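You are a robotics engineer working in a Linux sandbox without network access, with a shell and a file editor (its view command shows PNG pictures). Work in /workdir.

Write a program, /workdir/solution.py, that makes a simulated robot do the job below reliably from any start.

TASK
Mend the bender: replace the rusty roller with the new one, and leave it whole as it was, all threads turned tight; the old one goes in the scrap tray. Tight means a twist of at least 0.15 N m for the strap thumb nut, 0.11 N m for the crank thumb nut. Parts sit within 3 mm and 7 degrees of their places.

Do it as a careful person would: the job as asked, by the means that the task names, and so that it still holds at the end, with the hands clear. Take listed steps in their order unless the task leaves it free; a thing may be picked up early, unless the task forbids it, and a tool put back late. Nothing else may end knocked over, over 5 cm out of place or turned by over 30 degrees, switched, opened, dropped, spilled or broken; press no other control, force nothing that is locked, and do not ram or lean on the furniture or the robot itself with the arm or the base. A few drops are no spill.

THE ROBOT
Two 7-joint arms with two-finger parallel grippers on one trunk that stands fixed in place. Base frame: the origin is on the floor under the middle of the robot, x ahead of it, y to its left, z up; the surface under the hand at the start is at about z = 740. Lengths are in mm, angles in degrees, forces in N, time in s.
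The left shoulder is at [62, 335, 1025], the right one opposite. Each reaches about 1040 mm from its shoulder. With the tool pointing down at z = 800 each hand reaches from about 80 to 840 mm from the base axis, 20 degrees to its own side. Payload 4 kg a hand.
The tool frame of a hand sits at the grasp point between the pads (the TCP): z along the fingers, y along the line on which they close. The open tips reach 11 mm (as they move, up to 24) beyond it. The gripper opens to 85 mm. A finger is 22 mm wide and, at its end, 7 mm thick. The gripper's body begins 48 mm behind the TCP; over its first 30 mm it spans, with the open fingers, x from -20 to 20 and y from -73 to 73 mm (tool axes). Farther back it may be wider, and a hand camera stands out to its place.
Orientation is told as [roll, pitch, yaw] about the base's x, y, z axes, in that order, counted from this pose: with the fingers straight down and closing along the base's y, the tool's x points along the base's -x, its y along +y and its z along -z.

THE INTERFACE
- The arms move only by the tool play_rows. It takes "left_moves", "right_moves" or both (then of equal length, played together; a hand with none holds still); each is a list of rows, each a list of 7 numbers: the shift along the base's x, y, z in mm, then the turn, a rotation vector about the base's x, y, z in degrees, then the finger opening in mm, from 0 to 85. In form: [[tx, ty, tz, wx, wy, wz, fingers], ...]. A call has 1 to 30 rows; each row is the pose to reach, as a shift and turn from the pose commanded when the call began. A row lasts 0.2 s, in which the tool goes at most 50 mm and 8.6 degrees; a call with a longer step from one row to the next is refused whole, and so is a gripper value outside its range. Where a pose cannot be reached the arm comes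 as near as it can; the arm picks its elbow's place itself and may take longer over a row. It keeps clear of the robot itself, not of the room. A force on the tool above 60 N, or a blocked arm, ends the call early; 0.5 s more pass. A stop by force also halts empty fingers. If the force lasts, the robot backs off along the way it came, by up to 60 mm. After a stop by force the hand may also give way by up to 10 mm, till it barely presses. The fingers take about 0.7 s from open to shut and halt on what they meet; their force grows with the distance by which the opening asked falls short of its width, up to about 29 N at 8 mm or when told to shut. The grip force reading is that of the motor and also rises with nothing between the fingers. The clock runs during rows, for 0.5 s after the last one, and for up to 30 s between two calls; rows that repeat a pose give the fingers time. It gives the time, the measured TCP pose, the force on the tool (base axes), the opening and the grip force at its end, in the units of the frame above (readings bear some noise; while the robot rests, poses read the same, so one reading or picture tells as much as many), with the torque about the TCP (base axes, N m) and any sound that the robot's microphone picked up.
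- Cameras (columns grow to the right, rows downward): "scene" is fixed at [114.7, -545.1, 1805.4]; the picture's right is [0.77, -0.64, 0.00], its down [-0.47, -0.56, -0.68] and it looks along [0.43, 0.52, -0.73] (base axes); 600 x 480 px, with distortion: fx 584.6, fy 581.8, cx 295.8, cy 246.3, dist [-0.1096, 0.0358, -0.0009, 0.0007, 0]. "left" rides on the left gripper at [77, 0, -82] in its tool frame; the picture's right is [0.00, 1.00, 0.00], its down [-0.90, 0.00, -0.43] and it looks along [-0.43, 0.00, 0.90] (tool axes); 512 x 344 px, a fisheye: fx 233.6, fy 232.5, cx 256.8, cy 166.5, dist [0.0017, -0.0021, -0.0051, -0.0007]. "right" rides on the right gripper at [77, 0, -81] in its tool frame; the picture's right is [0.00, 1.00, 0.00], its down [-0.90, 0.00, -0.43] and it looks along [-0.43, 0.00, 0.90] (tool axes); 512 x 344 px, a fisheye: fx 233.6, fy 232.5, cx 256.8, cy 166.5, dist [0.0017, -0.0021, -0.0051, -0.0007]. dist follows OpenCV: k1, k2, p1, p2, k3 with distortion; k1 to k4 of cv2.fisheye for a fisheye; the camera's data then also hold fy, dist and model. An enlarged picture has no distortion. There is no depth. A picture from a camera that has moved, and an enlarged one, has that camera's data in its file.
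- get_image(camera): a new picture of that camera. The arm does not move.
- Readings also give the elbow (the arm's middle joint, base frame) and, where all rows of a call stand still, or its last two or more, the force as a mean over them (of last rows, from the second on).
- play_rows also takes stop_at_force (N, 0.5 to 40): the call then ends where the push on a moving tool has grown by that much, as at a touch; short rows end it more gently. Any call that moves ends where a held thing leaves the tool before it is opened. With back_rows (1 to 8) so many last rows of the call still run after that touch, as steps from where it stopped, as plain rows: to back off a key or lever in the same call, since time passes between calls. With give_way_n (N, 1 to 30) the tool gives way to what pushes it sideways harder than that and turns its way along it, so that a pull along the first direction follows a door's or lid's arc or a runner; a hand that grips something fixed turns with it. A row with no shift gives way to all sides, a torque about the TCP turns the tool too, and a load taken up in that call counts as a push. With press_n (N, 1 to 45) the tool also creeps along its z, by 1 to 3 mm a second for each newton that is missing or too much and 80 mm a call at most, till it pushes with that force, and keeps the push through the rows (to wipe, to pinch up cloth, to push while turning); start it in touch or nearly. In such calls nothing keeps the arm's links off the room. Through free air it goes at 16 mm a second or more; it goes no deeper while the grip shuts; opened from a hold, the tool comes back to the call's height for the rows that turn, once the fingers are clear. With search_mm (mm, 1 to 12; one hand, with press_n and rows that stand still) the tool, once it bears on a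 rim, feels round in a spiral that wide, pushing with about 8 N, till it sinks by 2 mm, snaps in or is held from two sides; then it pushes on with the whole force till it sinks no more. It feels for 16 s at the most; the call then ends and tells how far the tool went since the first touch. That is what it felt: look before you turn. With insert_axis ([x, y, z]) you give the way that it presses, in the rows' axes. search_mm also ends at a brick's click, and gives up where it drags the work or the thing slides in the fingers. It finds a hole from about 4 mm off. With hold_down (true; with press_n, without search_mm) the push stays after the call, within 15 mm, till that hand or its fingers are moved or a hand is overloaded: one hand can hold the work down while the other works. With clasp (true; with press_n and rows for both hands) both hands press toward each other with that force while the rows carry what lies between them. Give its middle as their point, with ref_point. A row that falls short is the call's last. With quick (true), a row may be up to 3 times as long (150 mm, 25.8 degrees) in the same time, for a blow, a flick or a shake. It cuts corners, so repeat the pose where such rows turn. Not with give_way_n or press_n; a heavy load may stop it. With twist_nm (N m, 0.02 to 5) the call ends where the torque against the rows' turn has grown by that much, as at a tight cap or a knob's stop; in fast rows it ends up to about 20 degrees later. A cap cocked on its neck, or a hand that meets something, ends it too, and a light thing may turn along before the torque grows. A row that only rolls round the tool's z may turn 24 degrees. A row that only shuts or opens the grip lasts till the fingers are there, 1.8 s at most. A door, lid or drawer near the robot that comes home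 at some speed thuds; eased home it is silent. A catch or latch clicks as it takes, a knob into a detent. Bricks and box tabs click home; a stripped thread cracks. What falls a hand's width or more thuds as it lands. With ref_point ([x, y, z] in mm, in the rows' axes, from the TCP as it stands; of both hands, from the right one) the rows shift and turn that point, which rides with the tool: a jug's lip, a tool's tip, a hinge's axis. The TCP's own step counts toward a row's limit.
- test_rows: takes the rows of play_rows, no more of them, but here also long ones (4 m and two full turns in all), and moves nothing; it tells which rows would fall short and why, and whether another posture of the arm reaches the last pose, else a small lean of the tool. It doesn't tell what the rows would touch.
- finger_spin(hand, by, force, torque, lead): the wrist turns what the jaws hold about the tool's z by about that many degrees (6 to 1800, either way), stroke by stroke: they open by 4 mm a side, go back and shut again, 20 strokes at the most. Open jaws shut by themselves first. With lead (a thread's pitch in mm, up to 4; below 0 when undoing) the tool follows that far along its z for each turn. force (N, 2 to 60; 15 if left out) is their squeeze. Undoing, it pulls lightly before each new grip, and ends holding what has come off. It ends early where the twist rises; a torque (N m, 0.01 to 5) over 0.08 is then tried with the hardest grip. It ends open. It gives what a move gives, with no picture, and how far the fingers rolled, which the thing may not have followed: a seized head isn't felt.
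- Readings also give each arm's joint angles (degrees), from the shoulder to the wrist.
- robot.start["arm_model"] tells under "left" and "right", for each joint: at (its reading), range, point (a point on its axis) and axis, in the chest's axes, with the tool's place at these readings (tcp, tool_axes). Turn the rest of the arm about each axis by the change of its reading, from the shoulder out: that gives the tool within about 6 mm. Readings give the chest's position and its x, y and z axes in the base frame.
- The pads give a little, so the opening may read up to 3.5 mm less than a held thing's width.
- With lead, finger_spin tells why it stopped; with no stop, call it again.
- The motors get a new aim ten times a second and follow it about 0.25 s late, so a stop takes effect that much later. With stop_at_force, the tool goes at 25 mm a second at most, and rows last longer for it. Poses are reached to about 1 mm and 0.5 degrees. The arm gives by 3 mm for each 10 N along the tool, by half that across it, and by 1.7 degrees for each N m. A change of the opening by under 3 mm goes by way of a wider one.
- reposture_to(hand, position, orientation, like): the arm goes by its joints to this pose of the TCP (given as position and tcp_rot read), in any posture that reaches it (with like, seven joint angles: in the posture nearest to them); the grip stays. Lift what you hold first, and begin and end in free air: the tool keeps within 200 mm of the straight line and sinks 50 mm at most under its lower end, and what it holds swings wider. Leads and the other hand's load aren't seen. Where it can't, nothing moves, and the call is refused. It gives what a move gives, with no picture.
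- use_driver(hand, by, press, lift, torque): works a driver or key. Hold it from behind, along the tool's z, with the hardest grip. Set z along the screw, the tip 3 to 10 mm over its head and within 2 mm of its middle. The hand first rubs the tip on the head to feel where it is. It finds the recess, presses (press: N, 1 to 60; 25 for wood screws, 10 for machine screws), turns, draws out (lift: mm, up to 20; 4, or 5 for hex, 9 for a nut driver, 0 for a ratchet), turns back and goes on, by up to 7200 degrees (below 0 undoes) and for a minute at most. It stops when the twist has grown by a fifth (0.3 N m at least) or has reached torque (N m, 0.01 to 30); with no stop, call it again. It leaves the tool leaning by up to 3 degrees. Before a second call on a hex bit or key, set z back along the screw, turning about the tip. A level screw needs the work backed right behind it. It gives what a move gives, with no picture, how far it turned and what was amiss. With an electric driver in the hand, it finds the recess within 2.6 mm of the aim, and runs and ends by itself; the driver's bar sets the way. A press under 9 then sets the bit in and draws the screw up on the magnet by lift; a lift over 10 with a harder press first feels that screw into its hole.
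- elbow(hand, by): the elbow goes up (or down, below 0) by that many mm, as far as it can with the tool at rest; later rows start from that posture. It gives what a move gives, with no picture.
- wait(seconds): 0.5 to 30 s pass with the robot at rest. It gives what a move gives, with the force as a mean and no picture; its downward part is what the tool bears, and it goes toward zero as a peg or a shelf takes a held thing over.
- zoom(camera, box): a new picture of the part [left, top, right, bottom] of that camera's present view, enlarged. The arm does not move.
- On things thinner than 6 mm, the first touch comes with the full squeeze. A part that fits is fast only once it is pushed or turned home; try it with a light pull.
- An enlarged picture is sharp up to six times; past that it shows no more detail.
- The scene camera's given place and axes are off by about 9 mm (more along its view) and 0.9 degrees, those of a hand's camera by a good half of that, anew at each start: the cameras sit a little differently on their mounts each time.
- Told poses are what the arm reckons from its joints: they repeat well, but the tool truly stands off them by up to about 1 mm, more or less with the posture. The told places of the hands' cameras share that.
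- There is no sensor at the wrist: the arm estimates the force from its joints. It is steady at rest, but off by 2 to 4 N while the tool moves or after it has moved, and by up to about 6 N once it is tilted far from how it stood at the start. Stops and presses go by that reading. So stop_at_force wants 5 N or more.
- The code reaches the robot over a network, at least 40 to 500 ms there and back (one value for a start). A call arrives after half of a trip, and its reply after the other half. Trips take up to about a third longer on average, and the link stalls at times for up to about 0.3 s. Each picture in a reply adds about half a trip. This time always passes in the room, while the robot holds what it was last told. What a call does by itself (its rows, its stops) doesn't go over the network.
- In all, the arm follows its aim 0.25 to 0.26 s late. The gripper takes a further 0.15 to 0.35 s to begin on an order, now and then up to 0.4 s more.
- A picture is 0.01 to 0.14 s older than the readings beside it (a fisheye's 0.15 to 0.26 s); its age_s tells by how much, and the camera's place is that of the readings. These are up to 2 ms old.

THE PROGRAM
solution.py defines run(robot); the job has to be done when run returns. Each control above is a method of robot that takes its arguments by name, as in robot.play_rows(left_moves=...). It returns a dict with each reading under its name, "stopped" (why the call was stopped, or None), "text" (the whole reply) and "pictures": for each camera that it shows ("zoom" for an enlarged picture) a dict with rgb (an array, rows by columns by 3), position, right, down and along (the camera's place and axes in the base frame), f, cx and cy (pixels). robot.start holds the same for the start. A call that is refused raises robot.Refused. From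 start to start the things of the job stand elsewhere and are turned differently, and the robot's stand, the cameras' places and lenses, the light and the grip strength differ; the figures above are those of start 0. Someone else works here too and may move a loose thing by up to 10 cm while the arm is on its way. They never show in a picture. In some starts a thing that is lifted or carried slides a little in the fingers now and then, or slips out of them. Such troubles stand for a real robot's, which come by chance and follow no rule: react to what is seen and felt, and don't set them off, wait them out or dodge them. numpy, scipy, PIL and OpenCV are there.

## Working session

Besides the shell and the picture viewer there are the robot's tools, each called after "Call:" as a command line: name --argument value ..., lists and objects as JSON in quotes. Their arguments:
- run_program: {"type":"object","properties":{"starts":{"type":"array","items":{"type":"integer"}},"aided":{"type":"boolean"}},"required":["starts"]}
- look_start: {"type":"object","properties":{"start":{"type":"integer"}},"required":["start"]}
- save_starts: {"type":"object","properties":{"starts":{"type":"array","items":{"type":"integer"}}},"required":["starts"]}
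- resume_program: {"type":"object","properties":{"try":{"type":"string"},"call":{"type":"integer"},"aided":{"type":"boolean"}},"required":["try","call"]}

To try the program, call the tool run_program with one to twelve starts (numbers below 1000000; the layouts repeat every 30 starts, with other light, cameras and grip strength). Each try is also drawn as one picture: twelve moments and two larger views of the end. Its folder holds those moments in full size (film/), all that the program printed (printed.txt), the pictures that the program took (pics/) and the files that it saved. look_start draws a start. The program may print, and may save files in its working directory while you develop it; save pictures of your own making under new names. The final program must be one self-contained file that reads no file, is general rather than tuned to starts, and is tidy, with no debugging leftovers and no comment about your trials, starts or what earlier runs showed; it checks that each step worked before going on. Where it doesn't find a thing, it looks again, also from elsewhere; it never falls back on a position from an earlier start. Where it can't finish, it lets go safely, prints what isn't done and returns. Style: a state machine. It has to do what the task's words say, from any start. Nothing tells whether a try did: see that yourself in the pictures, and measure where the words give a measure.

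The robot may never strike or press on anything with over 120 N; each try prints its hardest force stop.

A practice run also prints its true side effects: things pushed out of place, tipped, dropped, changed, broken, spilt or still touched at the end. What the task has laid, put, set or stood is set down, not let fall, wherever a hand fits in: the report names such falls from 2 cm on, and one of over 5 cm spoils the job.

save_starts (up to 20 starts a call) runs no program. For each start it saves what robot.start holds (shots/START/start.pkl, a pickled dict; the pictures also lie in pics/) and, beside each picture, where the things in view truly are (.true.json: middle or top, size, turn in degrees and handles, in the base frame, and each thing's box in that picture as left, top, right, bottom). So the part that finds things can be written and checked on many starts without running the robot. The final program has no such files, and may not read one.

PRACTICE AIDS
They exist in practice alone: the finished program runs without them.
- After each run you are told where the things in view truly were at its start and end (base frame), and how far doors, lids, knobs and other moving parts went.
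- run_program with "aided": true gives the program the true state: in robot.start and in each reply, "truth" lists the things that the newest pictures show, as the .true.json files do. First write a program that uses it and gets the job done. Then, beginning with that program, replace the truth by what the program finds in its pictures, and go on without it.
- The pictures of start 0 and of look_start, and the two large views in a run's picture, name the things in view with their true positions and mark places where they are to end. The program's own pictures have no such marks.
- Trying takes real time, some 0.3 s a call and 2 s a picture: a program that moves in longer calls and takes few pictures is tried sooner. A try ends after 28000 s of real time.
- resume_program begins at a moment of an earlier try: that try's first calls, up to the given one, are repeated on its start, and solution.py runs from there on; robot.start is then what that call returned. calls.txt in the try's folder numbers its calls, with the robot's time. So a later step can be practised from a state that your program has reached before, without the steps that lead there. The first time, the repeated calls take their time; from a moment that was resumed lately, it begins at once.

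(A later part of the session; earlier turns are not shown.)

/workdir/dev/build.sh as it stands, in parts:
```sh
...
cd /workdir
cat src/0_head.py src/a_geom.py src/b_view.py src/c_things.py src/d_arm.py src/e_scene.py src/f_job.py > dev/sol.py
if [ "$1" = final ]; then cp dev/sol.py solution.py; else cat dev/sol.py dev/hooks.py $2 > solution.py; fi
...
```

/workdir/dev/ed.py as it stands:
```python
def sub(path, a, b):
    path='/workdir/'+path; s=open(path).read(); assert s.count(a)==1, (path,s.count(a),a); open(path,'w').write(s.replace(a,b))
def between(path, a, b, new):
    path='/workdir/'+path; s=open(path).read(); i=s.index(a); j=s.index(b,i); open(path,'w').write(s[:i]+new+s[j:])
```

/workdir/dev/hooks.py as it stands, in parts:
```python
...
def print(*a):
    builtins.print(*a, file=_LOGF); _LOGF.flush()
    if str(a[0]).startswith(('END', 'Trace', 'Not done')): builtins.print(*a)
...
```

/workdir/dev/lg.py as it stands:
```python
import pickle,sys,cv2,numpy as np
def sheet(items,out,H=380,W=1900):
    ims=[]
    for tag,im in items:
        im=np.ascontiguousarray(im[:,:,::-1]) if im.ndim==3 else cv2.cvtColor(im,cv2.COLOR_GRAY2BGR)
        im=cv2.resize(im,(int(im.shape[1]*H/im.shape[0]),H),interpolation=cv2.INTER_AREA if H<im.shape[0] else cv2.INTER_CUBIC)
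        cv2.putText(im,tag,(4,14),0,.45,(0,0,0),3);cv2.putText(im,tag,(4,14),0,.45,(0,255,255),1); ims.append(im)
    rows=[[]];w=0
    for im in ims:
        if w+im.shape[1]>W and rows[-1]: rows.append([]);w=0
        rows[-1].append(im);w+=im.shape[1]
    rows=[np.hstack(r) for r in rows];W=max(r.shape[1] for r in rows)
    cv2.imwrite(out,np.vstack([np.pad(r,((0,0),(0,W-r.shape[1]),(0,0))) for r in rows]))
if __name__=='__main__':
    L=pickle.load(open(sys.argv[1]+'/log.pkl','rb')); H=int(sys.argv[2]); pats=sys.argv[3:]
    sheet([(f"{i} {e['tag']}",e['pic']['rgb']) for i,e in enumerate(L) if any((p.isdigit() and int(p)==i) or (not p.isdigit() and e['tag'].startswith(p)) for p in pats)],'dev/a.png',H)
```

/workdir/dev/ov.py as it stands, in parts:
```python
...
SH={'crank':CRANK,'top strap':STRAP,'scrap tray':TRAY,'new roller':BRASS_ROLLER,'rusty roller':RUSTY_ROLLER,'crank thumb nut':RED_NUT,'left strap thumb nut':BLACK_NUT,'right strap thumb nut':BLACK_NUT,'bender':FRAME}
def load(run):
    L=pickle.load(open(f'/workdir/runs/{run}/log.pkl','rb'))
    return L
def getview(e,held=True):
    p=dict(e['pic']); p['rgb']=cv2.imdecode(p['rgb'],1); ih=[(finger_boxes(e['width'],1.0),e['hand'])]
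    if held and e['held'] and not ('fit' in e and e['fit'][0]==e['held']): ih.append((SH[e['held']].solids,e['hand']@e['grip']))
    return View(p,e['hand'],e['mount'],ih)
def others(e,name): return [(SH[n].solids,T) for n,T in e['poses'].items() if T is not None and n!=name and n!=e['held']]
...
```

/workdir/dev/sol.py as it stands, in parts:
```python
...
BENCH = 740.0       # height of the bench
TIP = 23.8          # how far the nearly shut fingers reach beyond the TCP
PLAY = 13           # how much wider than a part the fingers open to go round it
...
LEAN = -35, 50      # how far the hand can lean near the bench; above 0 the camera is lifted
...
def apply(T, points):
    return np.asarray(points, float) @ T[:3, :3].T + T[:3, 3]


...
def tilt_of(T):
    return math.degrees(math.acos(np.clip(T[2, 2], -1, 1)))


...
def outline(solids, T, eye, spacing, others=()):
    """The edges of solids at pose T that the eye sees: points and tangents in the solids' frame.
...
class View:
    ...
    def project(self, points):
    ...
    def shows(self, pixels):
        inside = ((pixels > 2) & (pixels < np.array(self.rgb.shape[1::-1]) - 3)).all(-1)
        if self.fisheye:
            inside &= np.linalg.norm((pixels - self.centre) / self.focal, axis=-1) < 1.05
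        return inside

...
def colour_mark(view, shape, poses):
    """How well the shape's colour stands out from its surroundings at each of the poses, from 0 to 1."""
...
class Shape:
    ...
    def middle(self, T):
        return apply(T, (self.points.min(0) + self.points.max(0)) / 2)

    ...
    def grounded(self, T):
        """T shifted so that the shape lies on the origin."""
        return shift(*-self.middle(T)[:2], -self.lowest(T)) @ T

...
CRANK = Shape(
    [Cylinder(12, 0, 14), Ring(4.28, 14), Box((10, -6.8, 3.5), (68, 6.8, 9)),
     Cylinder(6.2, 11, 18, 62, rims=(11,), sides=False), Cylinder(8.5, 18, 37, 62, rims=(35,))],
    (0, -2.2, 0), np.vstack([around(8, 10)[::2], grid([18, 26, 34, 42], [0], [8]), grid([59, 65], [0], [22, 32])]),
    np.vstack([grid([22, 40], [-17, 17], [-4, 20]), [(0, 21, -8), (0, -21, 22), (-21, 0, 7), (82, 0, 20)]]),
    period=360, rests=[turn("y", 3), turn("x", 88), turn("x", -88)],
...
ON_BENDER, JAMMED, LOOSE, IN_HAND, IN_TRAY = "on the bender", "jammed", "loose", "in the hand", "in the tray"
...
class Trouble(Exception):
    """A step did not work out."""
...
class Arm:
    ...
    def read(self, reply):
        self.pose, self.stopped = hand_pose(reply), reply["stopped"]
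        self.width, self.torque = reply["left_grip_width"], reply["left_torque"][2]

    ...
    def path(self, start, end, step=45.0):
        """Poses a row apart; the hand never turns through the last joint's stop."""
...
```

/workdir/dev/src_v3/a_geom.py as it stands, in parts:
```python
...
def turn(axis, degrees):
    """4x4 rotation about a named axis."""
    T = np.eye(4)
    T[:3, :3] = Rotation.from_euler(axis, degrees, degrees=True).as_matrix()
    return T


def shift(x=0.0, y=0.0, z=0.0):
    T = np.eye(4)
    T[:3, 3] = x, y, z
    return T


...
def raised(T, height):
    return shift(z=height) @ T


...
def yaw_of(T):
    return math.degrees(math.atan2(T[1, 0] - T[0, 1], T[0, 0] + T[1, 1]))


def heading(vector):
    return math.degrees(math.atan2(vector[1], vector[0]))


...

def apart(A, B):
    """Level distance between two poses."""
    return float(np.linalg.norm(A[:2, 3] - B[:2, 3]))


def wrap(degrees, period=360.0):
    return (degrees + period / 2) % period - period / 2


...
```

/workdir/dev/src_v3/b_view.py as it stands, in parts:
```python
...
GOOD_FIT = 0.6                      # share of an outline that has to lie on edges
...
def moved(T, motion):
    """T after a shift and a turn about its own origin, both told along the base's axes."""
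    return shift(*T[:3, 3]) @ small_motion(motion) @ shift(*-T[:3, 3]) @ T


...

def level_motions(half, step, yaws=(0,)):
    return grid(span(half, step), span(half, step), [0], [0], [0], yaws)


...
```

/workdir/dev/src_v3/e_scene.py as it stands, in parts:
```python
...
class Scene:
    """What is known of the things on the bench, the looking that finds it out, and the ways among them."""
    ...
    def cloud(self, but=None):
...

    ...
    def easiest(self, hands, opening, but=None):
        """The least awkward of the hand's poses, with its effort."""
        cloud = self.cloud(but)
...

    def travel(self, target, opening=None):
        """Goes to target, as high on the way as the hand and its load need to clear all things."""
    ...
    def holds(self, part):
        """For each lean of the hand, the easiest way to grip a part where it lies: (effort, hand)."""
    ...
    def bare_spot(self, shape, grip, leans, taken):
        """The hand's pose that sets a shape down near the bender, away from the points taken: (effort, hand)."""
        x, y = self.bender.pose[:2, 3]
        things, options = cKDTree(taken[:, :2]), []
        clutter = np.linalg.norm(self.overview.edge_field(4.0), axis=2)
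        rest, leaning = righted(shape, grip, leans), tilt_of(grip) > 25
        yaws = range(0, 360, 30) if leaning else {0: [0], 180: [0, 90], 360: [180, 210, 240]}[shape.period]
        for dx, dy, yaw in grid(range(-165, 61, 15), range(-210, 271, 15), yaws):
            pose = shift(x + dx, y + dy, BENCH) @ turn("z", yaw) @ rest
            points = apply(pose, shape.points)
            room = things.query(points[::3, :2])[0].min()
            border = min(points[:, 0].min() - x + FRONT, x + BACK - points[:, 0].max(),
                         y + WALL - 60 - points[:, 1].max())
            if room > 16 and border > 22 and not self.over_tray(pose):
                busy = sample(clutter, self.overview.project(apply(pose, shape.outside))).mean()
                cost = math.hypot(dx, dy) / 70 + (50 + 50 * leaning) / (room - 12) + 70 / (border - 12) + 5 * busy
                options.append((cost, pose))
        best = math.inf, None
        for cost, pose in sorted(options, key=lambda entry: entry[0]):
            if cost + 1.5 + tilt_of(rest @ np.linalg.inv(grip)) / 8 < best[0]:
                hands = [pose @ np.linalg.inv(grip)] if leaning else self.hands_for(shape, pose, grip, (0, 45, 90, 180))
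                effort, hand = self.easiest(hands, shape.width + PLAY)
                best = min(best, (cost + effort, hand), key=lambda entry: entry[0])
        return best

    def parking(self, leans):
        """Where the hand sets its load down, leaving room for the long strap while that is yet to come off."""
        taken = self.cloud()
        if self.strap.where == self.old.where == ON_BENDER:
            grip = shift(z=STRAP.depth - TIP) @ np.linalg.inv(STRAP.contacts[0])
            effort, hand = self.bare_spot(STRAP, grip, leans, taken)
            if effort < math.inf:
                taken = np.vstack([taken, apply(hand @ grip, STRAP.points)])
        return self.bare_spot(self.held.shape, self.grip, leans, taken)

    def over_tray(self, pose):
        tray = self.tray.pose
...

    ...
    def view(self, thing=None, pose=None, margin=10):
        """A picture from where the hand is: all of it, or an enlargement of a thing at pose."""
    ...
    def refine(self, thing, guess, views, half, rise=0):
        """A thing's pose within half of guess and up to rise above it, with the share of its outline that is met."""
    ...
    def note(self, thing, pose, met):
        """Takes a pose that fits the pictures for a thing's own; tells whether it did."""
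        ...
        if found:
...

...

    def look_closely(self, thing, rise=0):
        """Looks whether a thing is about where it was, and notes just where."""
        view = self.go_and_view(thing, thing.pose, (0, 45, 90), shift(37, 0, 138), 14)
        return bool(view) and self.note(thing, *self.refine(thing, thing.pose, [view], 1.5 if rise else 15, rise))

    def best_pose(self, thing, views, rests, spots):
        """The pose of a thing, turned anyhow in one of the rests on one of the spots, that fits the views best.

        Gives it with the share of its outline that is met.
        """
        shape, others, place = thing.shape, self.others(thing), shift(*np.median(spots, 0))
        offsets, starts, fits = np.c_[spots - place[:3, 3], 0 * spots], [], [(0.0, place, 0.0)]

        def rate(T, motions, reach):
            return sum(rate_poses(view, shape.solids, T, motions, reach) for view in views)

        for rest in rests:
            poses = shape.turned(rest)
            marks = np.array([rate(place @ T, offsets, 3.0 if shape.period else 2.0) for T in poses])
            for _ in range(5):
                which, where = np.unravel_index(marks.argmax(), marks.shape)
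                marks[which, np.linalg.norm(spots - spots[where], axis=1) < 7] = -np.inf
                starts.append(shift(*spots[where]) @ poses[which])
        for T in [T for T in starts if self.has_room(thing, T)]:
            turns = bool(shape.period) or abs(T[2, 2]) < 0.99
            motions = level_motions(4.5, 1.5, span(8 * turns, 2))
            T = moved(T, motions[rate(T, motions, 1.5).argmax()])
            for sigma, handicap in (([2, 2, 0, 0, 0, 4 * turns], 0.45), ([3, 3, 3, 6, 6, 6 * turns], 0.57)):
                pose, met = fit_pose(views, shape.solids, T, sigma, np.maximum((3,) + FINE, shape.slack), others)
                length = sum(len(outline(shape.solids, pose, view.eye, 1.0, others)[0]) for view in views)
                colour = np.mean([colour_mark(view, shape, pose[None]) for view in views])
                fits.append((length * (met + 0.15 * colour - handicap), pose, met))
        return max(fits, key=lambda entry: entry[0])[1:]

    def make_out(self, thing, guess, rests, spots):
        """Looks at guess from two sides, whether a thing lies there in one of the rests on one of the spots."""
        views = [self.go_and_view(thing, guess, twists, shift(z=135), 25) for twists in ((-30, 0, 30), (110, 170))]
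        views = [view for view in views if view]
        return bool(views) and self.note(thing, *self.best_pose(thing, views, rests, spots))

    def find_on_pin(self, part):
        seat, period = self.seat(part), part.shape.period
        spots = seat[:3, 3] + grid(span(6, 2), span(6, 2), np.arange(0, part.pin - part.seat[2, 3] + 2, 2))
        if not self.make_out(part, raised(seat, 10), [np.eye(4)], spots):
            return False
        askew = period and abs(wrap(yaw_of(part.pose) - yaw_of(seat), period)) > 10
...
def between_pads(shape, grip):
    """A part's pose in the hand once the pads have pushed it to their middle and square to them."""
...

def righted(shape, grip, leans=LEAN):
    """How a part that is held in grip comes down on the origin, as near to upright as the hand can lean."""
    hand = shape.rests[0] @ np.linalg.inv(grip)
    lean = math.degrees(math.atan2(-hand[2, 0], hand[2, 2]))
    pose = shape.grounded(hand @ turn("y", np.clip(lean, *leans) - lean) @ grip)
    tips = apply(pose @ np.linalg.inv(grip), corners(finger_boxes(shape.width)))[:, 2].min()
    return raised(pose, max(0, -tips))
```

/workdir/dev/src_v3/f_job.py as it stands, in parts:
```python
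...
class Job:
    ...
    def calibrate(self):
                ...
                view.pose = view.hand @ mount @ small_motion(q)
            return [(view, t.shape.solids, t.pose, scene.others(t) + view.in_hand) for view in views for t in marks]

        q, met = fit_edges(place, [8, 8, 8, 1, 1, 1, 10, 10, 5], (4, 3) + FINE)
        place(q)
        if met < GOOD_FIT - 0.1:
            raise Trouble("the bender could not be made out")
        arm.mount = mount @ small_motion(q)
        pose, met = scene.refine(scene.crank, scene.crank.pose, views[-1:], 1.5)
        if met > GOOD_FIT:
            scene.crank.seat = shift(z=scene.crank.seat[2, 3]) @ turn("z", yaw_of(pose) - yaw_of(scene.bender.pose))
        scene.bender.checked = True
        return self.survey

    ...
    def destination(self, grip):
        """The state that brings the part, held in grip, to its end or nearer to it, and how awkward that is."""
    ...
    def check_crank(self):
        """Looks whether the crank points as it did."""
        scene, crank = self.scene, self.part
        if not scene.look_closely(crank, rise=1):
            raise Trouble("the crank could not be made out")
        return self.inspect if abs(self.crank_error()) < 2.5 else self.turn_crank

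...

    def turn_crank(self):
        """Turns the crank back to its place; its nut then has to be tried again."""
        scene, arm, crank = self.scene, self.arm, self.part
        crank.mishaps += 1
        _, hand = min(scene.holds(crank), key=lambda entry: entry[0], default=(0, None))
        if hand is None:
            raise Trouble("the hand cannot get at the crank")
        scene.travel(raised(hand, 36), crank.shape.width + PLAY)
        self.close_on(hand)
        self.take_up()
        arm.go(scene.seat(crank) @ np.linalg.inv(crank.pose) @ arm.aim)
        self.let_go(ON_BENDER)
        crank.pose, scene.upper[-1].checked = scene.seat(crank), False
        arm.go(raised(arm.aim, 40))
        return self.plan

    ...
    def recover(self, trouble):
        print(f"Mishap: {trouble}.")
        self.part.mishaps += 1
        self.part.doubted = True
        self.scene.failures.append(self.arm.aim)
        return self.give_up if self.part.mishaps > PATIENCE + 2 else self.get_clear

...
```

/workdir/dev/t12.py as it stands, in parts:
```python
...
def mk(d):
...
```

View /workdir/dev/a.png

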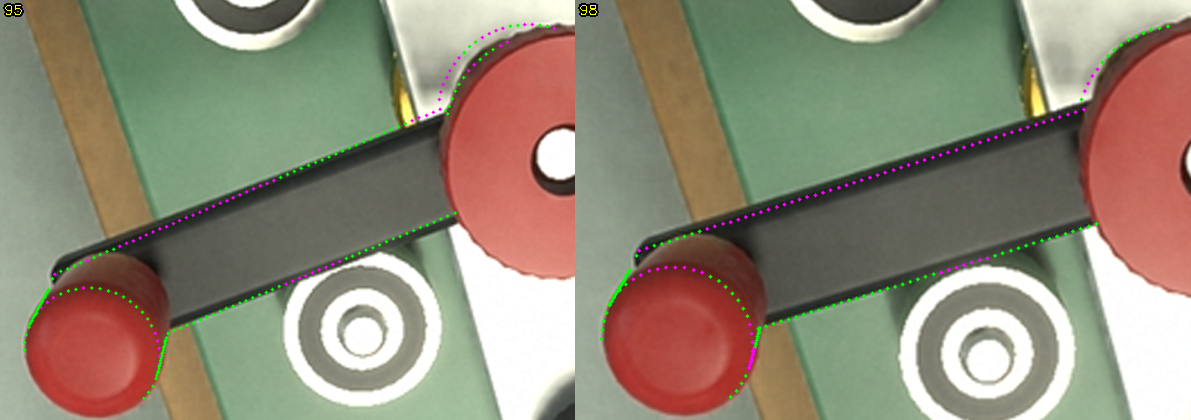

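```bash
cd /workdir && for s in 20 25; do echo "=== $s"; grep -n "DROP\|Mishap\|make.*x2\| take \| drag \|grip lean\|down lean\|see#.*nut" runs/026_start$s/log.txt | grep -v "on purpose\|tray\|new roller" | sed 's/thumb //; s/ \+/ /g' | cut -c1-125 | awk '/DROP/{p=1} p' | head -48; done
```

```text
=== 20
19:DROP crank nut 79
25: make#14 x2 crank nut met 0.48 at [490.7,115.5,786.7] tilt 90 err [213.0,38.1,779.5] tilt 0
26: make#16 x2 crank nut met 0.00 at [461.2,71.9,740.0] tilt 0 err [183.3,1.9,740.5] tilt 0
28: make#18 x2 crank nut met 0.55 at [555.8,108.5,786.7] tilt 90 err [285.3,38.5,779.5] tilt 0
30: make#21 x2 crank nut met 0.43 at [512.6,133.3,779.9] tilt 50 err [237.0,68.6,777.6] tilt 0
32: make#24 x2 crank nut met 0.00 at [451.3,43.0,740.0] tilt 0 err [173.4,-27.0,740.5] tilt 0
34:308s c104 take crank nut
35: see#26 crank nut met 0.35 at [692.9,-287.1,754.7] yaw -175.8 tilt 90 err [407.4,-357.6,747.5] tilt 0
36:Mishap: the crank nut is not where it was.
41: make#29 x2 crank nut met 0.49 at [516.6,74.9,793.0] tilt 135 err [237.8,10.1,780.6] tilt 0
43:348s c119 take crank nut
44: see#31 crank nut met 0.37 at [693.8,-288.1,754.7] yaw 179.7 tilt 90 err [408.3,-358.1,747.5] tilt 0
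45:Mishap: the crank nut is not where it was.
50:368s c129 take crank
56: see#37 crank nut met 0.29 at [694.6,-302.8,754.7] yaw -179.1 tilt 90 err [409.1,-372.9,747.5] tilt 0
59: make#39 x2 crank nut met 0.00 at [458.9,-109.1,740.0] tilt 0 err [181.1,-179.1,740.5] tilt 0
66: see#42 crank nut met 0.35 at [694.8,-306.5,754.7] yaw -179.3 tilt 90 err [409.3,-376.6,747.5] tilt 0
70: make#46 x2 crank nut met 0.41 at [522.0,140.0,793.0] tilt 135 err [238.9,71.0,780.6] tilt 0
71: make#48 x2 crank nut met 0.43 at [467.2,-109.2,754.7] tilt 90 err [182.9,-175.0,747.5] tilt 0
72: make#50 x2 crank nut met 0.44 at [512.2,81.1,787.0] tilt 180 err [234.0,11.1,772.5] tilt 0
75:623s c218 take crank nut
76: see#53 crank nut met 0.34 at [694.0,-288.1,754.7] yaw 179.1 tilt 90 err [408.5,-358.0,747.5] tilt 0
77:Mishap: the crank nut is not where it was.
82: make#56 x2 crank nut met 0.00 at [666.4,-66.5,740.0] tilt 0 err [388.5,-136.5,740.5] tilt 0
84:664s c232 take crank nut
85: see#58 crank nut met 0.33 at [694.6,-288.3,754.7] yaw 179.3 tilt 90 err [409.1,-358.2,747.5] tilt 0
86:Mishap: the crank nut is not where it was.
91:683s c242 take crank nut
92: see#61 crank nut met 0.36 at [693.7,-288.0,754.7] yaw 178.7 tilt 90 err [408.2,-357.8,747.5] tilt 0
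93:Mishap: the crank nut is not where it was.
103: see#65 crank nut met 0.35 at [695.8,-306.3,754.7] yaw -179.1 tilt 90 err [410.3,-376.4,747.5] tilt 0
106:828s c292 take top strap
111:DROP top strap 95
117: make#71 x2 top strap met 1.00 at [402.0,121.8,740.0] tilt 0 err [0.0,-0.2,0.1] dyaw -0.4 tilt 0
118: see#72 crank nut met 0.35 at [694.8,-306.3,754.7] yaw -179.1 tilt 90 err [409.3,-376.4,747.5] tilt 0
121: make#74 x2 crank nut met 0.49 at [557.8,115.3,779.9] tilt 50 err [274.5,42.7,777.6] tilt 0
123:915s c326 take rusty roller
128:DROP rusty roller 100
134: make#80 x2 rusty roller met 0.85 at [692.1,108.8,740.0] tilt 0 err [0.2,-0.2,-0.7] tilt 0
135: see#81 crank nut met 0.33 at [695.2,-305.8,754.7] yaw -177.1 tilt 90 err [409.7,-376.2,747.5] tilt 0
138: make#83 x2 crank nut met 0.53 at [695.1,110.4,761.0] tilt 135 err [412.0,41.0,748.6] tilt 0
140:993s c359 take rusty roller
151: see#92 crank nut met 0.40 at [694.3,-306.8,755.0] yaw 179.0 tilt 92 err [408.8,-376.6,747.6] tilt 0
164: see#99 crank nut met 0.33 at [694.8,-307.5,754.7] yaw -179.4 tilt 90 err [409.3,-377.6,747.5] tilt 0
167: make#101 x2 crank nut met 0.46 at [557.5,116.1,779.9] tilt 50 err [274.4,43.3,777.6] tilt 0
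169:1103s c423 take crank nut
170: see#103 crank nut met 0.34 at [693.7,-288.6,754.7] yaw 178.3 tilt 90 err [408.2,-358.3,747.5] tilt 0
171:Mishap: the crank nut is not where it was.
=== 25
36:DROP left strap nut 16
41: make#20 x2 left strap nut met 0.94 at [411.2,191.4,771.4] tilt 8 err [-33.8,88.9,-30.2] tilt 0
43: make#22 x2 left strap nut met 0.99 at [440.8,206.7,777.7] tilt 50 err [-4.2,110.5,-26.6] tilt 0
49:DROP right strap nut 111
54: make#25 x2 right strap nut met 0.46 at [369.5,88.8,772.2] tilt 90 err [-65.0,-142.0,765.1] tilt 180
56: make#27 x2 right strap nut met 0.47 at [456.5,96.1,784.2] tilt 90 err [22.0,-134.9,777.1] tilt 180
58: make#30 x2 right strap nut met 0.72 at [324.0,201.9,739.7] tilt 6 err [-118.5,-29.5,740.1] tilt 180
59: make#32 x2 right strap nut met 0.00 at [717.6,259.7,740.0] tilt 0 err [275.8,28.7,740.5] tilt 180
62: see#35 left strap nut met 0.36 at [426.4,192.2,777.7] yaw 66.1 tilt 50 err [-13.3,-33.4,775.4] tilt 180
65: make#37 x2 left strap nut met 0.75 at [411.7,132.4,772.9] tilt 7 err [-29.3,-99.2,773.3] tilt 180
66: make#39 x2 left strap nut met 0.78 at [427.3,203.7,785.6] tilt 93 err [-7.2,-27.1,778.1] tilt 180
68: make#41 x2 left strap nut met 0.00 at [452.5,39.4,740.0] tilt 0 err [10.7,-191.6,740.5] tilt 180
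70: make#44 x2 left strap nut met 0.51 at [323.5,202.1,740.0] tilt 0 err [-118.3,-28.9,740.5] tilt 180
71: make#46 x2 left strap nut met 0.40 at [712.4,291.5,752.2] tilt 90 err [277.6,58.7,745.1] tilt 180
73: make#49 x2 left strap nut met 0.00 at [589.6,-216.3,740.0] tilt 0 err [147.8,-447.3,740.5] tilt 180
75:707s c242 take top strap
79:Mishap: the top strap slipped out of the fingers.
83: make#55 x2 top strap met 0.97 at [447.2,160.6,794.0] tilt 0 err [1.2,0.6,0.1] dyaw 0.5 tilt 0
84: see#56 right strap nut met 0.40 at [663.4,-228.7,752.2] yaw 178.0 tilt 90 err [213.9,-459.5,745.1] tilt 180
87: make#58 x2 right strap nut met 0.00 at [313.8,445.7,740.0] tilt 0 err [-7.0,22.7,737.5] tilt 50
89: see#60 left strap nut met 0.33 at [663.2,-226.5,752.2] yaw -174.4 tilt 90 err [213.7,-458.3,745.1] tilt 180
92: make#62 x2 left strap nut met 0.00 at [313.8,445.7,740.0] tilt 0 err [-7.0,22.7,737.5] tilt 50
94:819s c285 take top strap
99:DROP top strap 98
105: make#68 x2 top strap met 1.00 at [465.2,309.2,740.0] tilt 0 err [0.2,1.2,0.1] dyaw -0.5 tilt 180
106: see#69 right strap nut met 0.35 at [672.1,-241.6,752.2] yaw -178.5 tilt 90 err [222.6,-472.8,745.1] tilt 180
109: make#71 x2 right strap nut met 0.00 at [464.4,160.9,772.0] tilt 0 err [22.5,-70.1,772.5] tilt 180
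111: see#73 left strap nut met 0.39 at [672.6,-258.5,752.2] yaw -179.8 tilt 90 err [223.1,-489.5,745.1] tilt 180
114: make#75 x2 left strap nut met 0.00 at [464.4,160.9,772.0] tilt 0 err [22.5,-70.1,772.5] tilt 180
116:927s c327 take rusty roller
121:DROP rusty roller 31
126: make#81 x2 rusty roller met 0.00 at [445.2,72.8,760.0] tilt 0 err [-0.7,-87.2,-12.7] tilt 0
128: make#84 x2 rusty roller met 0.00 at [344.6,7.7,740.0] tilt 0 err [-101.3,-152.3,-32.7] tilt 0
129: make#86 x2 rusty roller met 0.52 at [445.6,162.2,772.0] tilt 0 err [-0.3,2.2,-0.7] tilt 0
130: make#88 x2 rusty roller met 0.00 at [414.6,130.7,772.0] tilt 0 err [-31.3,-29.3,-0.7] tilt 0
132: make#91 x2 rusty roller met 0.00 at [589.6,-216.3,740.0] tilt 0 err [143.7,-376.3,-32.7] tilt 0
134: make#94 x2 rusty roller met 0.00 at [353.6,-5.3,740.0] tilt 0 err [-92.3,-165.3,-32.7] tilt 0
135: make#96 x2 rusty roller met 0.67 at [446.2,161.0,772.0] tilt 0 err [0.3,1.0,-0.7] tilt 0
136: see#97 right strap nut met 0.37 at [662.3,-227.6,752.2] yaw 179.3 tilt 90 err [212.8,-458.5,745.1] tilt 180
139: make#99 x2 right strap nut met 0.00 at [465.9,189.0,772.0] tilt 0 err [24.1,-42.0,772.5] tilt 180
141: see#101 left strap nut met 0.42 at [671.7,-259.3,752.2] yaw -179.0 tilt 90 err [222.2,-490.5,745.1] tilt 180
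144: make#103 x2 left strap nut met 0.00 at [465.9,189.0,772.0] tilt 0 err [24.1,-42.0,772.5] tilt 180
146:1156s c412 take rusty roller
157: see#112 right strap nut met 0.33 at [662.6,-228.2,752.2] yaw 176.3 tilt 90 err [213.1,-458.7,745.1] tilt 180
160: make#114 x2 right strap nut met 0.86 at [343.4,-2.7,754.6] tilt 178 err [-98.5,-233.7,740.1] tilt 180
161: see#115 left strap nut met 0.40 at [673.2,-259.0,752.2] yaw -179.4 tilt 90 err [223.7,-490.0,745.1] tilt 180
164: make#117 x2 left strap nut met 0.53 at [475.3,-42.8,756.2] tilt 90 err [40.7,-274.7,749.1] tilt 180
166:1242s c452 take right strap nut
```

```bash
cd /workdir && ls runs | cut -d_ -f1 | uniq -c | tr '\n' ' '; echo; for f in runs/*/log.txt; do grep -q "slipped out" $f && { echo "$f $(grep -c DROP $f) drops: $(grep -B4 'slipped out' $f | grep '^[0-9]*s c\|slipped' | tail -2 | tr '\n' ' ' | cut -c1-150) | $(grep -c mended $f)"; }; done
```

```text
      1 002       1 004       1 005       1 006       1 007       1 008       2 009       1 010       1 011       4 012       2 013      12 014       1 015      12 016       1 017      12 018       1 019       4 020       2 021      12 022       1 023       1 024      12 025      12 026 
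runs/016_start7/log.txt 0 drops: 870s c337 lift top strap Mishap: the top strap slipped out of the fingers.  | 0
runs/018_start1/log.txt 7 drops: 447s c172 lift top strap Mishap: the top strap slipped out of the fingers.  | 0
runs/021_start14/log.txt 0 drops: 247s c95 lift crank Mishap: the crank slipped out of the fingers.  | 0
runs/022_start36/log.txt 0 drops: 179s c64 park crank thumb nut Mishap: the crank thumb nut slipped out of the fingers.  | 1
runs/026_start12/log.txt 2 drops: 524s c181 lift top strap Mishap: the top strap slipped out of the fingers.  | 0
runs/026_start25/log.txt 5 drops: 723s c251 lift top strap Mishap: the top strap slipped out of the fingers.  | 0
```

```bash
cd /workdir && for s in 18 24 12 19; do echo "=== $s"; grep -n "DROP\|Mishap\|make.*x2\| take \| drag \|grip lean\|down lean\|see#.*met 0.[0-5]" runs/026_start$s/log.txt | grep -v "on purpose\|tray\|met 0.00" | sed 's/thumb //; s/ \+/ /g' | cut -c1-135 | awk '/DROP/{p=1} p' | head -26; done
```

```text
=== 18
18:DROP crank nut 49
24: make#13 x2 crank nut met 0.51 at [618.4,76.8,787.0] tilt 180 err [-17.8,3.8,-32.5] tilt 37
25: make#15 x2 crank nut met 0.52 at [645.0,53.5,793.0] tilt 135 err [4.1,-17.7,-24.4] tilt 37
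27: make#17 x2 crank nut met 0.42 at [675.2,107.7,786.7] tilt 90 err [31.7,34.9,-25.5] tilt 37
30: make#22 x2 crank nut met 0.43 at [614.5,139.4,772.0] tilt 0 err [-21.3,66.4,-32.5] tilt 37
34: make#28 x2 crank nut met 0.47 at [585.3,164.4,774.7] tilt 90 err [-58.2,91.1,-37.5] tilt 37
37: make#33 x2 crank nut met 0.39 at [605.4,81.5,793.0] tilt 135 err [-25.5,7.4,-24.4] tilt 37
39: make#36 x2 crank nut met 0.53 at [612.2,140.3,787.0] tilt 180 err [-24.0,67.3,-32.5] tilt 37
40: make#38 x2 crank nut met 0.56 at [618.9,81.1,772.0] tilt 0 err [-16.9,8.1,-32.5] tilt 37
42:440s c147 take crank nut
43: see#40 crank nut met 0.41 at [868.1,94.1,754.7] yaw 14.7 tilt 90 err [239.4,23.0,-57.5] tilt 37
44:Mishap: the crank nut is not where it was.
50:465s c157 take crank nut
51: see#43 crank nut met 0.36 at [880.4,153.0,754.7] yaw 11.6 tilt 90 err [251.8,81.5,-57.5] tilt 37
52:Mishap: the crank nut is not where it was.
57:482s c167 take crank nut
59: see#47 crank nut met 0.51 at [862.6,150.2,753.9] yaw 18.5 tilt 85 err [233.7,79.6,-57.6] tilt 37
60: grip lean 30 width 0.0 off [0.3,1.0,0.8,-0.1,0.1,0.1] wj [-23.0,44.0,46.0,207.0] j [24.0,72.0,19.0,42.0,-1.0,43.0,-36.0] e 174.0
61:Mishap: the fingers missed the crank nut.
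67:519s c185 take crank nut
68: see#50 crank nut met 0.54 at [868.8,368.3,754.7] yaw -166.7 tilt 90 err [225.5,293.6,-57.5] tilt 37
69: see#51 crank nut met 0.51 at [864.0,363.3,754.7] yaw -170.4 tilt 90 err [220.6,289.0,-57.5] tilt 37
70:Mishap: the crank nut is not where it was.
76:548s c198 take crank nut
78: see#55 crank nut met 0.13 at [864.2,366.8,754.7] yaw -167.1 tilt 90 err [220.9,292.2,-57.5] tilt 37
79:Mishap: the crank nut is not where it was.
=== 24
18:DROP crank nut 24
24: make#14 x2 crank nut met 0.42 at [610.8,171.7,793.0] tilt 135 err [-7.0,-0.1,-16.4] tilt 129
25: make#16 x2 crank nut met 0.48 at [608.6,172.4,793.0] tilt 135 err [-9.2,0.6,-16.4] tilt 129
27: make#18 x2 crank nut met 0.95 at [639.3,179.6,779.9] tilt 50 err [18.0,13.2,-19.4] tilt 129
28:260s c85 take crank
38: make#26 x2 crank nut met 0.50 at [615.7,164.1,793.0] tilt 135 err [-2.1,-8.3,-16.4] tilt 129
43:368s c124 take crank nut
44: see#31 crank nut met 0.27 at [792.9,-186.6,754.7] yaw -178.1 tilt 90 err [162.4,-358.8,-49.5] tilt 129
45:Mishap: the crank nut is not where it was.
50:390s c134 take crank nut
51: see#34 crank nut met 0.35 at [793.4,-206.0,754.8] yaw 179.8 tilt 93 err [163.0,-377.9,-49.8] tilt 129
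52:Mishap: the crank nut is not where it was.
58:416s c148 take crank nut
59: see#38 crank nut met 0.29 at [784.7,-181.6,754.7] yaw -176.9 tilt 90 err [154.2,-354.0,-49.5] tilt 129
60:Mishap: the crank nut is not where it was.
65:437s c158 take crank nut
66: see#41 crank nut met 0.29 at [793.5,-201.5,755.1] yaw -179.4 tilt 93 err [163.1,-373.6,-49.4] tilt 129
67:Mishap: the crank nut is not where it was.
73:463s c172 take crank nut
74: see#45 crank nut met 0.28 at [793.2,-186.7,754.7] yaw -176.6 tilt 90 err [162.7,-359.1,-49.5] tilt 129
75:Mishap: the crank nut is not where it was.
80:485s c182 take crank nut
81: see#48 crank nut met 0.26 at [793.4,-200.5,754.8] yaw -178.7 tilt 93 err [162.9,-372.7,-49.7] tilt 129
82:Mishap: the crank nut is not where it was.
=== 12
29:DROP left strap nut 97
35: make#18 x2 left strap nut met 0.88 at [454.2,167.7,740.0] tilt 0 err [0.4,-0.3,0.5] tilt 0
40:Mishap: the right strap nut slipped out of the fingers.
45: make#21 x2 right strap nut met 0.94 at [409.5,100.7,740.0] tilt 0 err [0.7,-0.3,0.5] tilt 0
46:501s c172 take top strap
50:Mishap: the top strap slipped out of the fingers.
54: make#26 x2 top strap met 0.98 at [545.9,160.3,794.0] tilt 0 err [-0.1,0.3,0.1] dyaw -0.2 tilt 0
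55:549s c194 take top strap
61:587s c214 take rusty roller
72:627s c240 take new roller
82:662s c265 take top strap
87:DROP top strap 37
97: make#52 x2 top strap met 0.59 at [514.3,242.9,773.5] tilt 49 err [-4.3,6.2,-13.8] dyaw 3.3 tilt 114
98:764s c305 take top strap
100: see#54 top strap met 0.46 at [519.9,237.7,773.5] yaw -46.4 tilt 49 err [1.3,1.1,-13.8] dyaw 3.6 tilt 114
101:Mishap: the top strap is not where it was.
106: make#57 x2 top strap met 0.64 at [521.1,239.1,788.3] tilt 51 err [2.4,2.3,0.9] dyaw 2.6 tilt 114
107:796s c319 take top strap
110: grip lean -15 width 8.0 off [-3.4,-4.3,0.4,-0.4,0.3,-0.8] wj [24.0,22.0,122.0,311.0] j [10.0,33.0,6.0,115.0,-34.0,24.0,-111.0] e 2
111:Mishap: the fingers missed the top strap.
116: make#62 x2 top strap met 0.60 at [517.5,233.3,780.7] tilt 48 err [1.5,1.0,-3.6] dyaw -2.1 tilt 90
117:848s c341 take top strap
118: see#63 top strap met 0.24 at [523.9,231.7,780.7] yaw -47.7 tilt 48 err [7.8,-0.5,-3.6] dyaw -3.7 tilt 90
119:Mishap: the top strap is not where it was.
127: make#73 x2 top strap met 0.50 at [803.8,270.9,750.1] tilt 45 err [286.9,41.3,-34.0] dyaw -52.5 tilt 90
141:Mishap: the top strap is not to be seen.
=== 19
18:DROP crank nut 98
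24: make#14 x2 crank nut met 0.90 at [596.7,41.7,740.0] tilt 0 err [-0.1,0.7,0.5] tilt 0
25:196s c75 take crank
41:450s c166 take top strap
46:DROP top strap 17
54: make#28 x2 top strap met 0.97 at [495.7,159.5,794.0] tilt 1 err [-0.3,-0.5,0.1] dyaw 0.4 tilt 0
55:522s c201 take top strap
61:562s c220 take rusty roller
66:DROP rusty roller 48
72: make#36 x2 rusty roller met 0.64 at [638.1,101.7,761.2] tilt 105 err [0.2,-0.4,0.6] tilt 105
73:598s c243 take rusty roller
75:Mishap: the arm fell short.
79: make#40 x2 rusty roller met 0.64 at [637.4,101.4,761.2] tilt 105 err [-0.5,-0.5,0.6] tilt 105
80:641s c259 take rusty roller
82:Mishap: the arm fell short.
86: make#44 x2 rusty roller met 0.71 at [638.2,101.9,761.2] tilt 105 err [0.3,-0.3,0.6] tilt 105
87:686s c275 take rusty roller
90: grip lean 20 width 14.5 off [-0.3,-0.2,-0.1,0.1,0.0,-0.2] wj [-23.0,31.0,53.0,189.0] j [25.0,53.0,-1.0,82.0,24.0,31.0,-53.0] e 193.
95: down lean -0 rest 125 off [0.4,-0.2,25.1,-0.1,-0.1,0.2] wj [0.0,70.0,-59.0,108.0] j [27.0,66.0,-32.0,40.0,30.0,79.0,48.0] e 163.9
97: see#49 rusty roller met 0.53 at [620.1,-29.0,779.5] yaw 78.1 tilt 125 err [0.8,-0.3,4.1] tilt 90
100:731s c301 take new roller
110:762s c326 take top strap
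115:DROP top strap 37
122: make#63 x2 top strap met 1.00 at [417.9,300.1,740.0] tilt 0 err [-0.1,0.1,0.1] dyaw 0.6 tilt 180
123:819s c355 take top strap
133:860s c380 take right strap nut
```

```bash
cd /workdir && cat > dev/t16.py <<'EOF'
import re,glob,os
exec(open('/workdir/dev/ov.py').read().split("if __name__")[0])
rows=[]
for d in sorted(glob.glob('/workdir/runs/02[056]_start*')+glob.glob('/workdir/runs/018_start*')):
    try: L=load(os.path.basename(d))
    except Exception: continue
    for l in open(d+'/log.txt'):
        m=re.match(r'\s+make#(\d+) x(\d) (.*) met ([\d.]+) at \[(.*?)\] tilt (\d+) ?(err \[(.*?)\])?',l)
        if not m: continue
        n,k,name,met=int(m[1]),int(m[2]),m[3],float(m[4])
        if met<0.45 or name=='scrap tray': continue
        es=L[n-k+1:n+1]; e=es[0]
        if 'fit' not in e or e['fit'][0]!=name or e['pic'].get('model')=='fisheye': continue
        T=e['fit'][2]
        if np.linalg.norm(T[:3,3]-np.array(m[5].split(','),float))>0.2: continue
        err=np.linalg.norm(np.array(m[8].split(','),float)) if m[8] else 999
        sh=SH[name]; vs=[getview(x) for x in es]
        col=[float(colour_mark(v,sh,T[None])[0]) for v in vs]
        def cnt(v,o):
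            p,_=outline(sh.solids,T,v.eye,1.0,o); return v.shows(v.project(apply(T,p))).sum() if len(p) else 0
        vis=sum(cnt(v,others(e,name)+list(v.in_hand)) for v in vs)/sum(len(outline(sh.solids,T,v.eye,1.0)[0]) for v in vs)
        cl=np.vstack([apply(P,SH[n_].points) for n_,P in e['poses'].items() if P is not None and n_!=name])
        room=np.median(cKDTree(cl).query(apply(T,sh.points))[0])
        rows.append((os.path.basename(d),n,k,name,met,tilt_of(T),err,max(col),min(col),vis,room,T[2,3]))
pickle.dump(rows,open('/workdir/dev/makes.pkl','wb'))
print(len(rows))
EOF
python3 dev/t16.py && python3 - <<'EOF'
import pickle,numpy as np
R=pickle.load(open('/workdir/dev/makes.pkl','rb'))
acc=[r for r in R if r[4]>0.6-0.1*(abs(np.cos(np.radians(r[5])))<0.7) and r[10]>3.6]
good=[r for r in acc if r[6]<9]; bad=[r for r in acc if r[6]>=9]
print(len(good),len(bad))
f=lambda r:f"{r[0][:3]}_{r[0][9:]}#{r[1]} x{r[2]} {r[3].replace('thumb ','')[:13]:13} met {r[4]:.2f} t{r[5]:.0f} e{r[6]:.0f} col {r[7]:.2f} vis {r[9]:.2f} z{r[11]:.0f}"
print('GOOD with low colour/vis/x1'); [print(f(r)) for r in good if r[7]<0.4 or r[9]<0.55 or r[2]==1]
print('BAD that pass col>0.25, vis>.4'); [print(f(r)) for r in bad if r[7]>0.25 and r[9]>0.4]
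EOF
```

```text
291
139 88
GOOD with low colour/vis/x1
020_10#33 x1 new roller    met 0.80 t5 e3 col 0.00 vis 0.01 z739
020_10#35 x1 crank         met 0.87 t3 e2 col 0.00 vis 0.00 z741
026_12#62 x2 top strap     met 0.60 t48 e4 col 0.00 vis 0.97 z781
026_17#82 x1 crank nut     met 0.96 t0 e1 col 0.00 vis 0.77 z740
026_19#61 x1 top strap     met 0.99 t0 e1 col 0.00 vis 0.25 z740
026_19#84 x2 left strap nu met 0.77 t90 e1 col 0.00 vis 1.00 z752
026_21#61 x1 crank         met 0.65 t88 e6 col 0.00 vis 0.19 z752
026_22#77 x1 left strap nu met 0.59 t50 e4 col 0.00 vis 0.00 z746
BAD that pass col>0.25, vis>.4
026_12#52 x2 top strap     met 0.59 t49 e16 col 0.61 vis 0.89 z774
026_21#160 x1 crank         met 0.53 t88 e269 col 0.94 vis 1.00 z752
026_21#165 x1 crank         met 0.61 t95 e268 col 0.89 vis 1.00 z753
026_25#156 x1 left strap nu met 0.67 t0 e896 col 0.52 vis 0.66 z740
026_25#223 x2 left strap nu met 0.51 t90 e797 col 0.95 vis 1.00 z752
```

```bash
cd /workdir && cat dev/ed.py && cat dev/t12.py && python3 - <<'EOF'
import pickle,numpy as np
R=pickle.load(open('/workdir/dev/makes.pkl','rb'))
def ok(r):
    th=0.6-0.1*(abs(np.cos(np.radians(r[5])))<0.7)+0.2*(r[2]<2 or r[7]<0.25)
    return r[4]>th and r[10]>3.6 and r[9]>0.4
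f=lambda r:f"{r[0][:3]}_{r[0][9:]}#{r[1]} x{r[2]} {r[3].replace('thumb ','')[:13]:13} met {r[4]:.2f} t{r[5]:.0f} e{r[6]:.0f} col {r[7]:.2f} vis {r[9]:.2f} z{r[11]:.0f}"
print(sum(ok(r) and r[6]<9 for r in R)); [print(f(r)) for r in R if ok(r) and r[6]>=9]
EOF
```

```text
def sub(path, a, b):
    path='/workdir/'+path; s=open(path).read(); assert s.count(a)==1, (path,s.count(a),a); open(path,'w').write(s.replace(a,b))
def between(path, a, b, new):
    path='/workdir/'+path; s=open(path).read(); i=s.index(a); j=s.index(b,i); open(path,'w').write(s[:i]+new+s[j:])
exec(open('/workdir/dev/ov.py').read().split("if __name__")[0])
st=pickle.load(open('/workdir/shots/0/start.pkl','rb'))
class R: start=st
class OV:
    def edge_field(s,r): return np.zeros((4,4,2))
    def project(s,p): return np.zeros((len(p),2))
def mk(d):
    j=Job(R); s=j.scene; s.overview=OV()
    for t in s.things:
        t.pose=d['poses'][t.name]
        if t.seat is not None and t.pose is not None: t.where=ON_BENDER if apart(t.pose,d['poses']['bender']@t.seat)<3 and t.pose[2,3]>760 else LOOSE
    p=[t for t in s.things if t.name==d['name']][0]; p.pose=d['P']; p.where=LOOSE; j.part=p
    return j,s,p
def lean(h): return round(math.degrees(math.atan2(-h[2,0],h[2,2])))
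if __name__=='__main__':
  for d in sorted(pickle.load(open('/workdir/dev/dropposes.pkl','rb')),key=lambda d:d['name'][-9:]):
    if not d['ok']: continue
    j,s,p=mk(d); t0=time.time(); H=list(s.holds(p)); b=s.bender.pose[:3,3]
    opts=[(e+j.destination(between_pads(p.shape,np.linalg.inv(h)@p.pose))[1],h) for e,h,*_ in H]
    txt='NONE'
    if opts:
        e,h=min(opts,key=lambda o:o[0]); g=between_pads(p.shape,np.linalg.inv(h)@p.pose); s.held,s.grip=p,g
        stt=j.destination(g)[0].__name__; txt=f'{stt} lean {lean(h)} e {e:.0f} {np.round(s.arm.posture(h)).astype(int).tolist()}'
        if stt=='park' and tilt_of(g)>25:
            e2,h2=s.parking(LEAN); txt+=' NO PARK' if h2 is None else f' -> lean {lean(h2)} rest {tilt_of(h2@g):.0f} {np.round(s.arm.posture(h2)).astype(int).tolist()} {time.time()-t0:.0f}s'
    if tilt_of(p.pose)>10 or p.pose[2,3]>750 or not opts: print(d['id'],p.name[-11:],f'{tilt_of(p.pose):.0f}',np.round(p.shape.middle(p.pose)-b).astype(int).tolist(),len(H),txt)
133
026_12#52 x2 top strap     met 0.59 t49 e16 col 0.61 vis 0.89 z774
026_18#42 x1 crank nut     met 0.71 t90 e258 col 0.00 vis 1.00 z755
026_18#45 x1 crank nut     met 0.80 t85 e261 col 0.00 vis 1.00 z754
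026_25#223 x2 left strap nu met 0.51 t90 e797 col 0.95 vis 1.00 z752
```

```bash
cd /workdir && python3 - <<'EOF'
exec(open('dev/ed.py').read())
E='src/e_scene.py'; F='src/f_job.py'; A='src/a_geom.py'
sub(E,'''        views = [view for view in views if view]
        return bool(views) and self.note(thing, *self.best_pose(thing, views, rests, spots))
''','''        views = [view for view in views if view]
        if not views:
            return False
        shape, (pose, met) = thing.shape, self.best_pose(thing, views, rests, spots)
        hidden = shown(views, shape, pose, self.others(thing)) < 0.4 * shown(views, shape, pose)
        colourless = max(colour_mark(view, shape, pose[None])[0] for view in views) < 0.25
        return not hidden and self.note(thing, pose, met - 0.15 * (len(views) < 2) - 0.2 * colourless)
''')
sub(E,'''                length = sum(len(outline(shape.solids, pose, view.eye, 1.0, others)[0]) for view in views)
''','')
sub(E,"fits.append((length * (met + 0.15 * colour - handicap), pose, met))","fits.append((shown(views, shape, pose, others) * (met + 0.15 * colour - handicap), pose, met))")
sub('src/b_view.py','''def level_motions(''','''def shown(views, shape, pose, others=()):
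    """The length of a shape's outline that the views can see."""
    return sum(len(outline(shape.solids, pose, view.eye, 1.0, others)[0]) for view in views)


def level_motions(''')
sub(E,'''    def best_pose(self''','''    def crank_turn(self):
        """How far the crank is turned from its seat, as seen from over its arm, where the arm's sides do not show."""
        seat = self.seat(self.crank)
        self.travel(raised(seat, 158) @ shift(67))
        pose, met = self.refine(self.crank, seat, [self.view(self.crank, seat, 14)], 1.5, rise=1)
        if met < GOOD_FIT - 0.15:
            raise Trouble("the crank could not be made out")
        return wrap(yaw_of(pose) - yaw_of(seat))

    def best_pose(self''')
sub(F,'''        pose, met = scene.refine(scene.crank, scene.crank.pose, views[-1:], 1.5)
        if met > GOOD_FIT:
            scene.crank.seat = shift(z=scene.crank.seat[2, 3]) @ turn("z", yaw_of(pose) - yaw_of(scene.bender.pose))
''','''        scene.crank.seat = scene.crank.seat @ turn("z", scene.crank_turn())
        scene.crank.pose = scene.seat(scene.crank)
''')
between(F,'''        scene, crank = self.scene, self.part
        if not scene.look_closely(crank, rise=1):''','''    def turn_crank''','''        error = self.scene.crank_turn()
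        self.part.pose = self.scene.seat(self.part) @ turn("z", error)
        return self.inspect if abs(error) < 2.5 else self.turn_crank

''')
sub(E,'''    def look_closely(self, thing, rise=0):''','''    def look_closely(self, thing):''')
sub(E,"[view], 1.5 if rise else 15, rise))","[view], 15))")
sub(F,"        self.part.doubted = True\n        self.scene.failures","        self.part.doubted = not self.part.checked\n        self.scene.failures")
# lookahead for standing a part up
sub(A,'''def apart(A, B):''','''def lean_of(hand):
    """How far a hand leans about its closing line; above 0 the camera is lifted."""
    return math.degrees(math.atan2(-hand[2, 0], hand[2, 2]))


def apart(A, B):''')
sub(E,'''    lean = math.degrees(math.atan2(-hand[2, 0], hand[2, 2]))
    pose = shape.grounded(hand @ turn("y", np.clip(lean, *leans) - lean) @ grip)''','''    pose = shape.grounded(hand @ turn("y", np.clip(lean_of(hand), *leans) - lean_of(hand)) @ grip)''')
sub(E,'''                effort, hand = self.easiest(hands, shape.width + PLAY)
                best = min''','''                effort, hand = self.easiest(hands, shape.width + PLAY)
                if tilt_of(rest) > 25 and effort < math.inf:
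                    effort += self.regrip_cost(hand, shape)
                best = min''')
sub(E,'''    def parking(self, leans):''','''    def regrip_cost(self, hand, shape):
        """What it costs where the hand cannot lean the other way over a part, as it must to raise the part further."""
        tips, lean = hand @ shift(z=-TIP), lean_of(hand)
        others = [tips @ turn("y", sum(LEAN) - 2 * lean), moved(tips, [0, 0, 0, 0, 0, 180])]
        return 8 * (self.easiest([T @ shift(z=TIP + 3) for T in others], shape.width + PLAY)[0] == math.inf)

    def parking(self, leans):''')
EOF
dev/build.sh
cat > dev/t17.py <<'EOF'
exec(open('/workdir/dev/t12.py').read().split("if __name__")[0])
D=[d for d in pickle.load(open('/workdir/dev/dropposes.pkl','rb')) if d['name']=='crank']
rng=np.random.default_rng(int(sys.argv[1]))
if len(sys.argv)>2: Scene.regrip_cost=lambda *a:0
for it in range(10):
    d=D[rng.integers(len(D))]; j,s,p=mk(d); b=s.bender.pose[:3,3]; s.upper[-1].where=LOOSE
    while True:
        P=shift(b[0]+rng.uniform(-170,60),b[1]+rng.uniform(-180,220),BENCH)@turn('z',rng.uniform(0,360))@CRANK.rests[1+rng.integers(2)]
        if cKDTree(s.cloud(p)).query(apply(P,CRANK.points))[0].min()>12 and not s.over_tray(P): break
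    p.pose=P; out=[]; t0=time.time()
    for k in range(5):
        s.held=None
        opts=[(e+j.destination(between_pads(p.shape,np.linalg.inv(h)@p.pose))[1],h) for e,h in s.holds(p)]
        if not opts: out.append('NOHOLD'); break
        e,h=min(opts,key=lambda o:o[0]); g=between_pads(p.shape,np.linalg.inv(h)@p.pose); s.held,s.grip=p,g
        for share in (1,.6,0):
            e2,h2=s.parking(share*np.array(LEAN))
            if e2<math.inf: break
        T=h2@g; out.append(f'{lean(h)}>{lean(h2)} r{tilt_of(T):.0f}')
        if tilt_of(T)<25: out.append('OK'); break
        yaw=heading(T[:3,0]); side=1 if (turn('z',-yaw)@T)[2,1]>0 else 2
        p.pose=shift(*CRANK.middle(T)[:2],BENCH)@turn('z',yaw)@CRANK.rests[side]
    print(np.round(b[:2]),np.round(CRANK.middle(P)[:2]-b[:2]),round(heading(P[:3,0])),out,f'{time.time()-t0:.0f}s',flush=True)
EOF
(python3 dev/t17.py 1 > /tmp/a1 & python3 dev/t17.py 1 old > /tmp/a0 & python3 dev/t17.py 2 > /tmp/a2; wait); cat /tmp/a0; echo; cat /tmp/a1 /tmp/a2
```

```text
1703 solution.py
Traceback (most recent call last):
  File "/workdir/dev/t17.py", line 1, in <module>
    exec(open('/workdir/dev/t12.py').read().split("if __name__")[0])
    ~~~~^^^^^^^^^^^^^^^^^^^^^^^^^^^^^^^^^^^^^^^^^^^^^^^^^^^^^^^^^^^^
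  File "<string>", line 1
    exec(open('/workdir/dev/ov.py').read().split("
                                                 ^
SyntaxError: unterminated string literal (detected at line 1)
Traceback (most recent call last):
Traceback (most recent call last):
  File "/workdir/dev/t17.py", line 1, in <module>
    exec(open('/workdir/dev/t12.py').read().split("if __name__")[0])
    ~~~~^^^^^^^^^^^^^^^^^^^^^^^^^^^^^^^^^^^^^^^^^^^^^^^^^^^^^^^^^^^^
  File "<string>", line 1
    exec(open('/workdir/dev/ov.py').read().split("
                                                 ^
SyntaxError: unterminated string literal (detected at line 1)
  File "/workdir/dev/t17.py", line 1, in <module>
    exec(open('/workdir/dev/t12.py').read().split("if __name__")[0])
    ~~~~^^^^^^^^^^^^^^^^^^^^^^^^^^^^^^^^^^^^^^^^^^^^^^^^^^^^^^^^^^^^
  File "<string>", line 1
    exec(open('/workdir/dev/ov.py').read().split("
                                                 ^
SyntaxError: unterminated string literal (detected at line 1)
```

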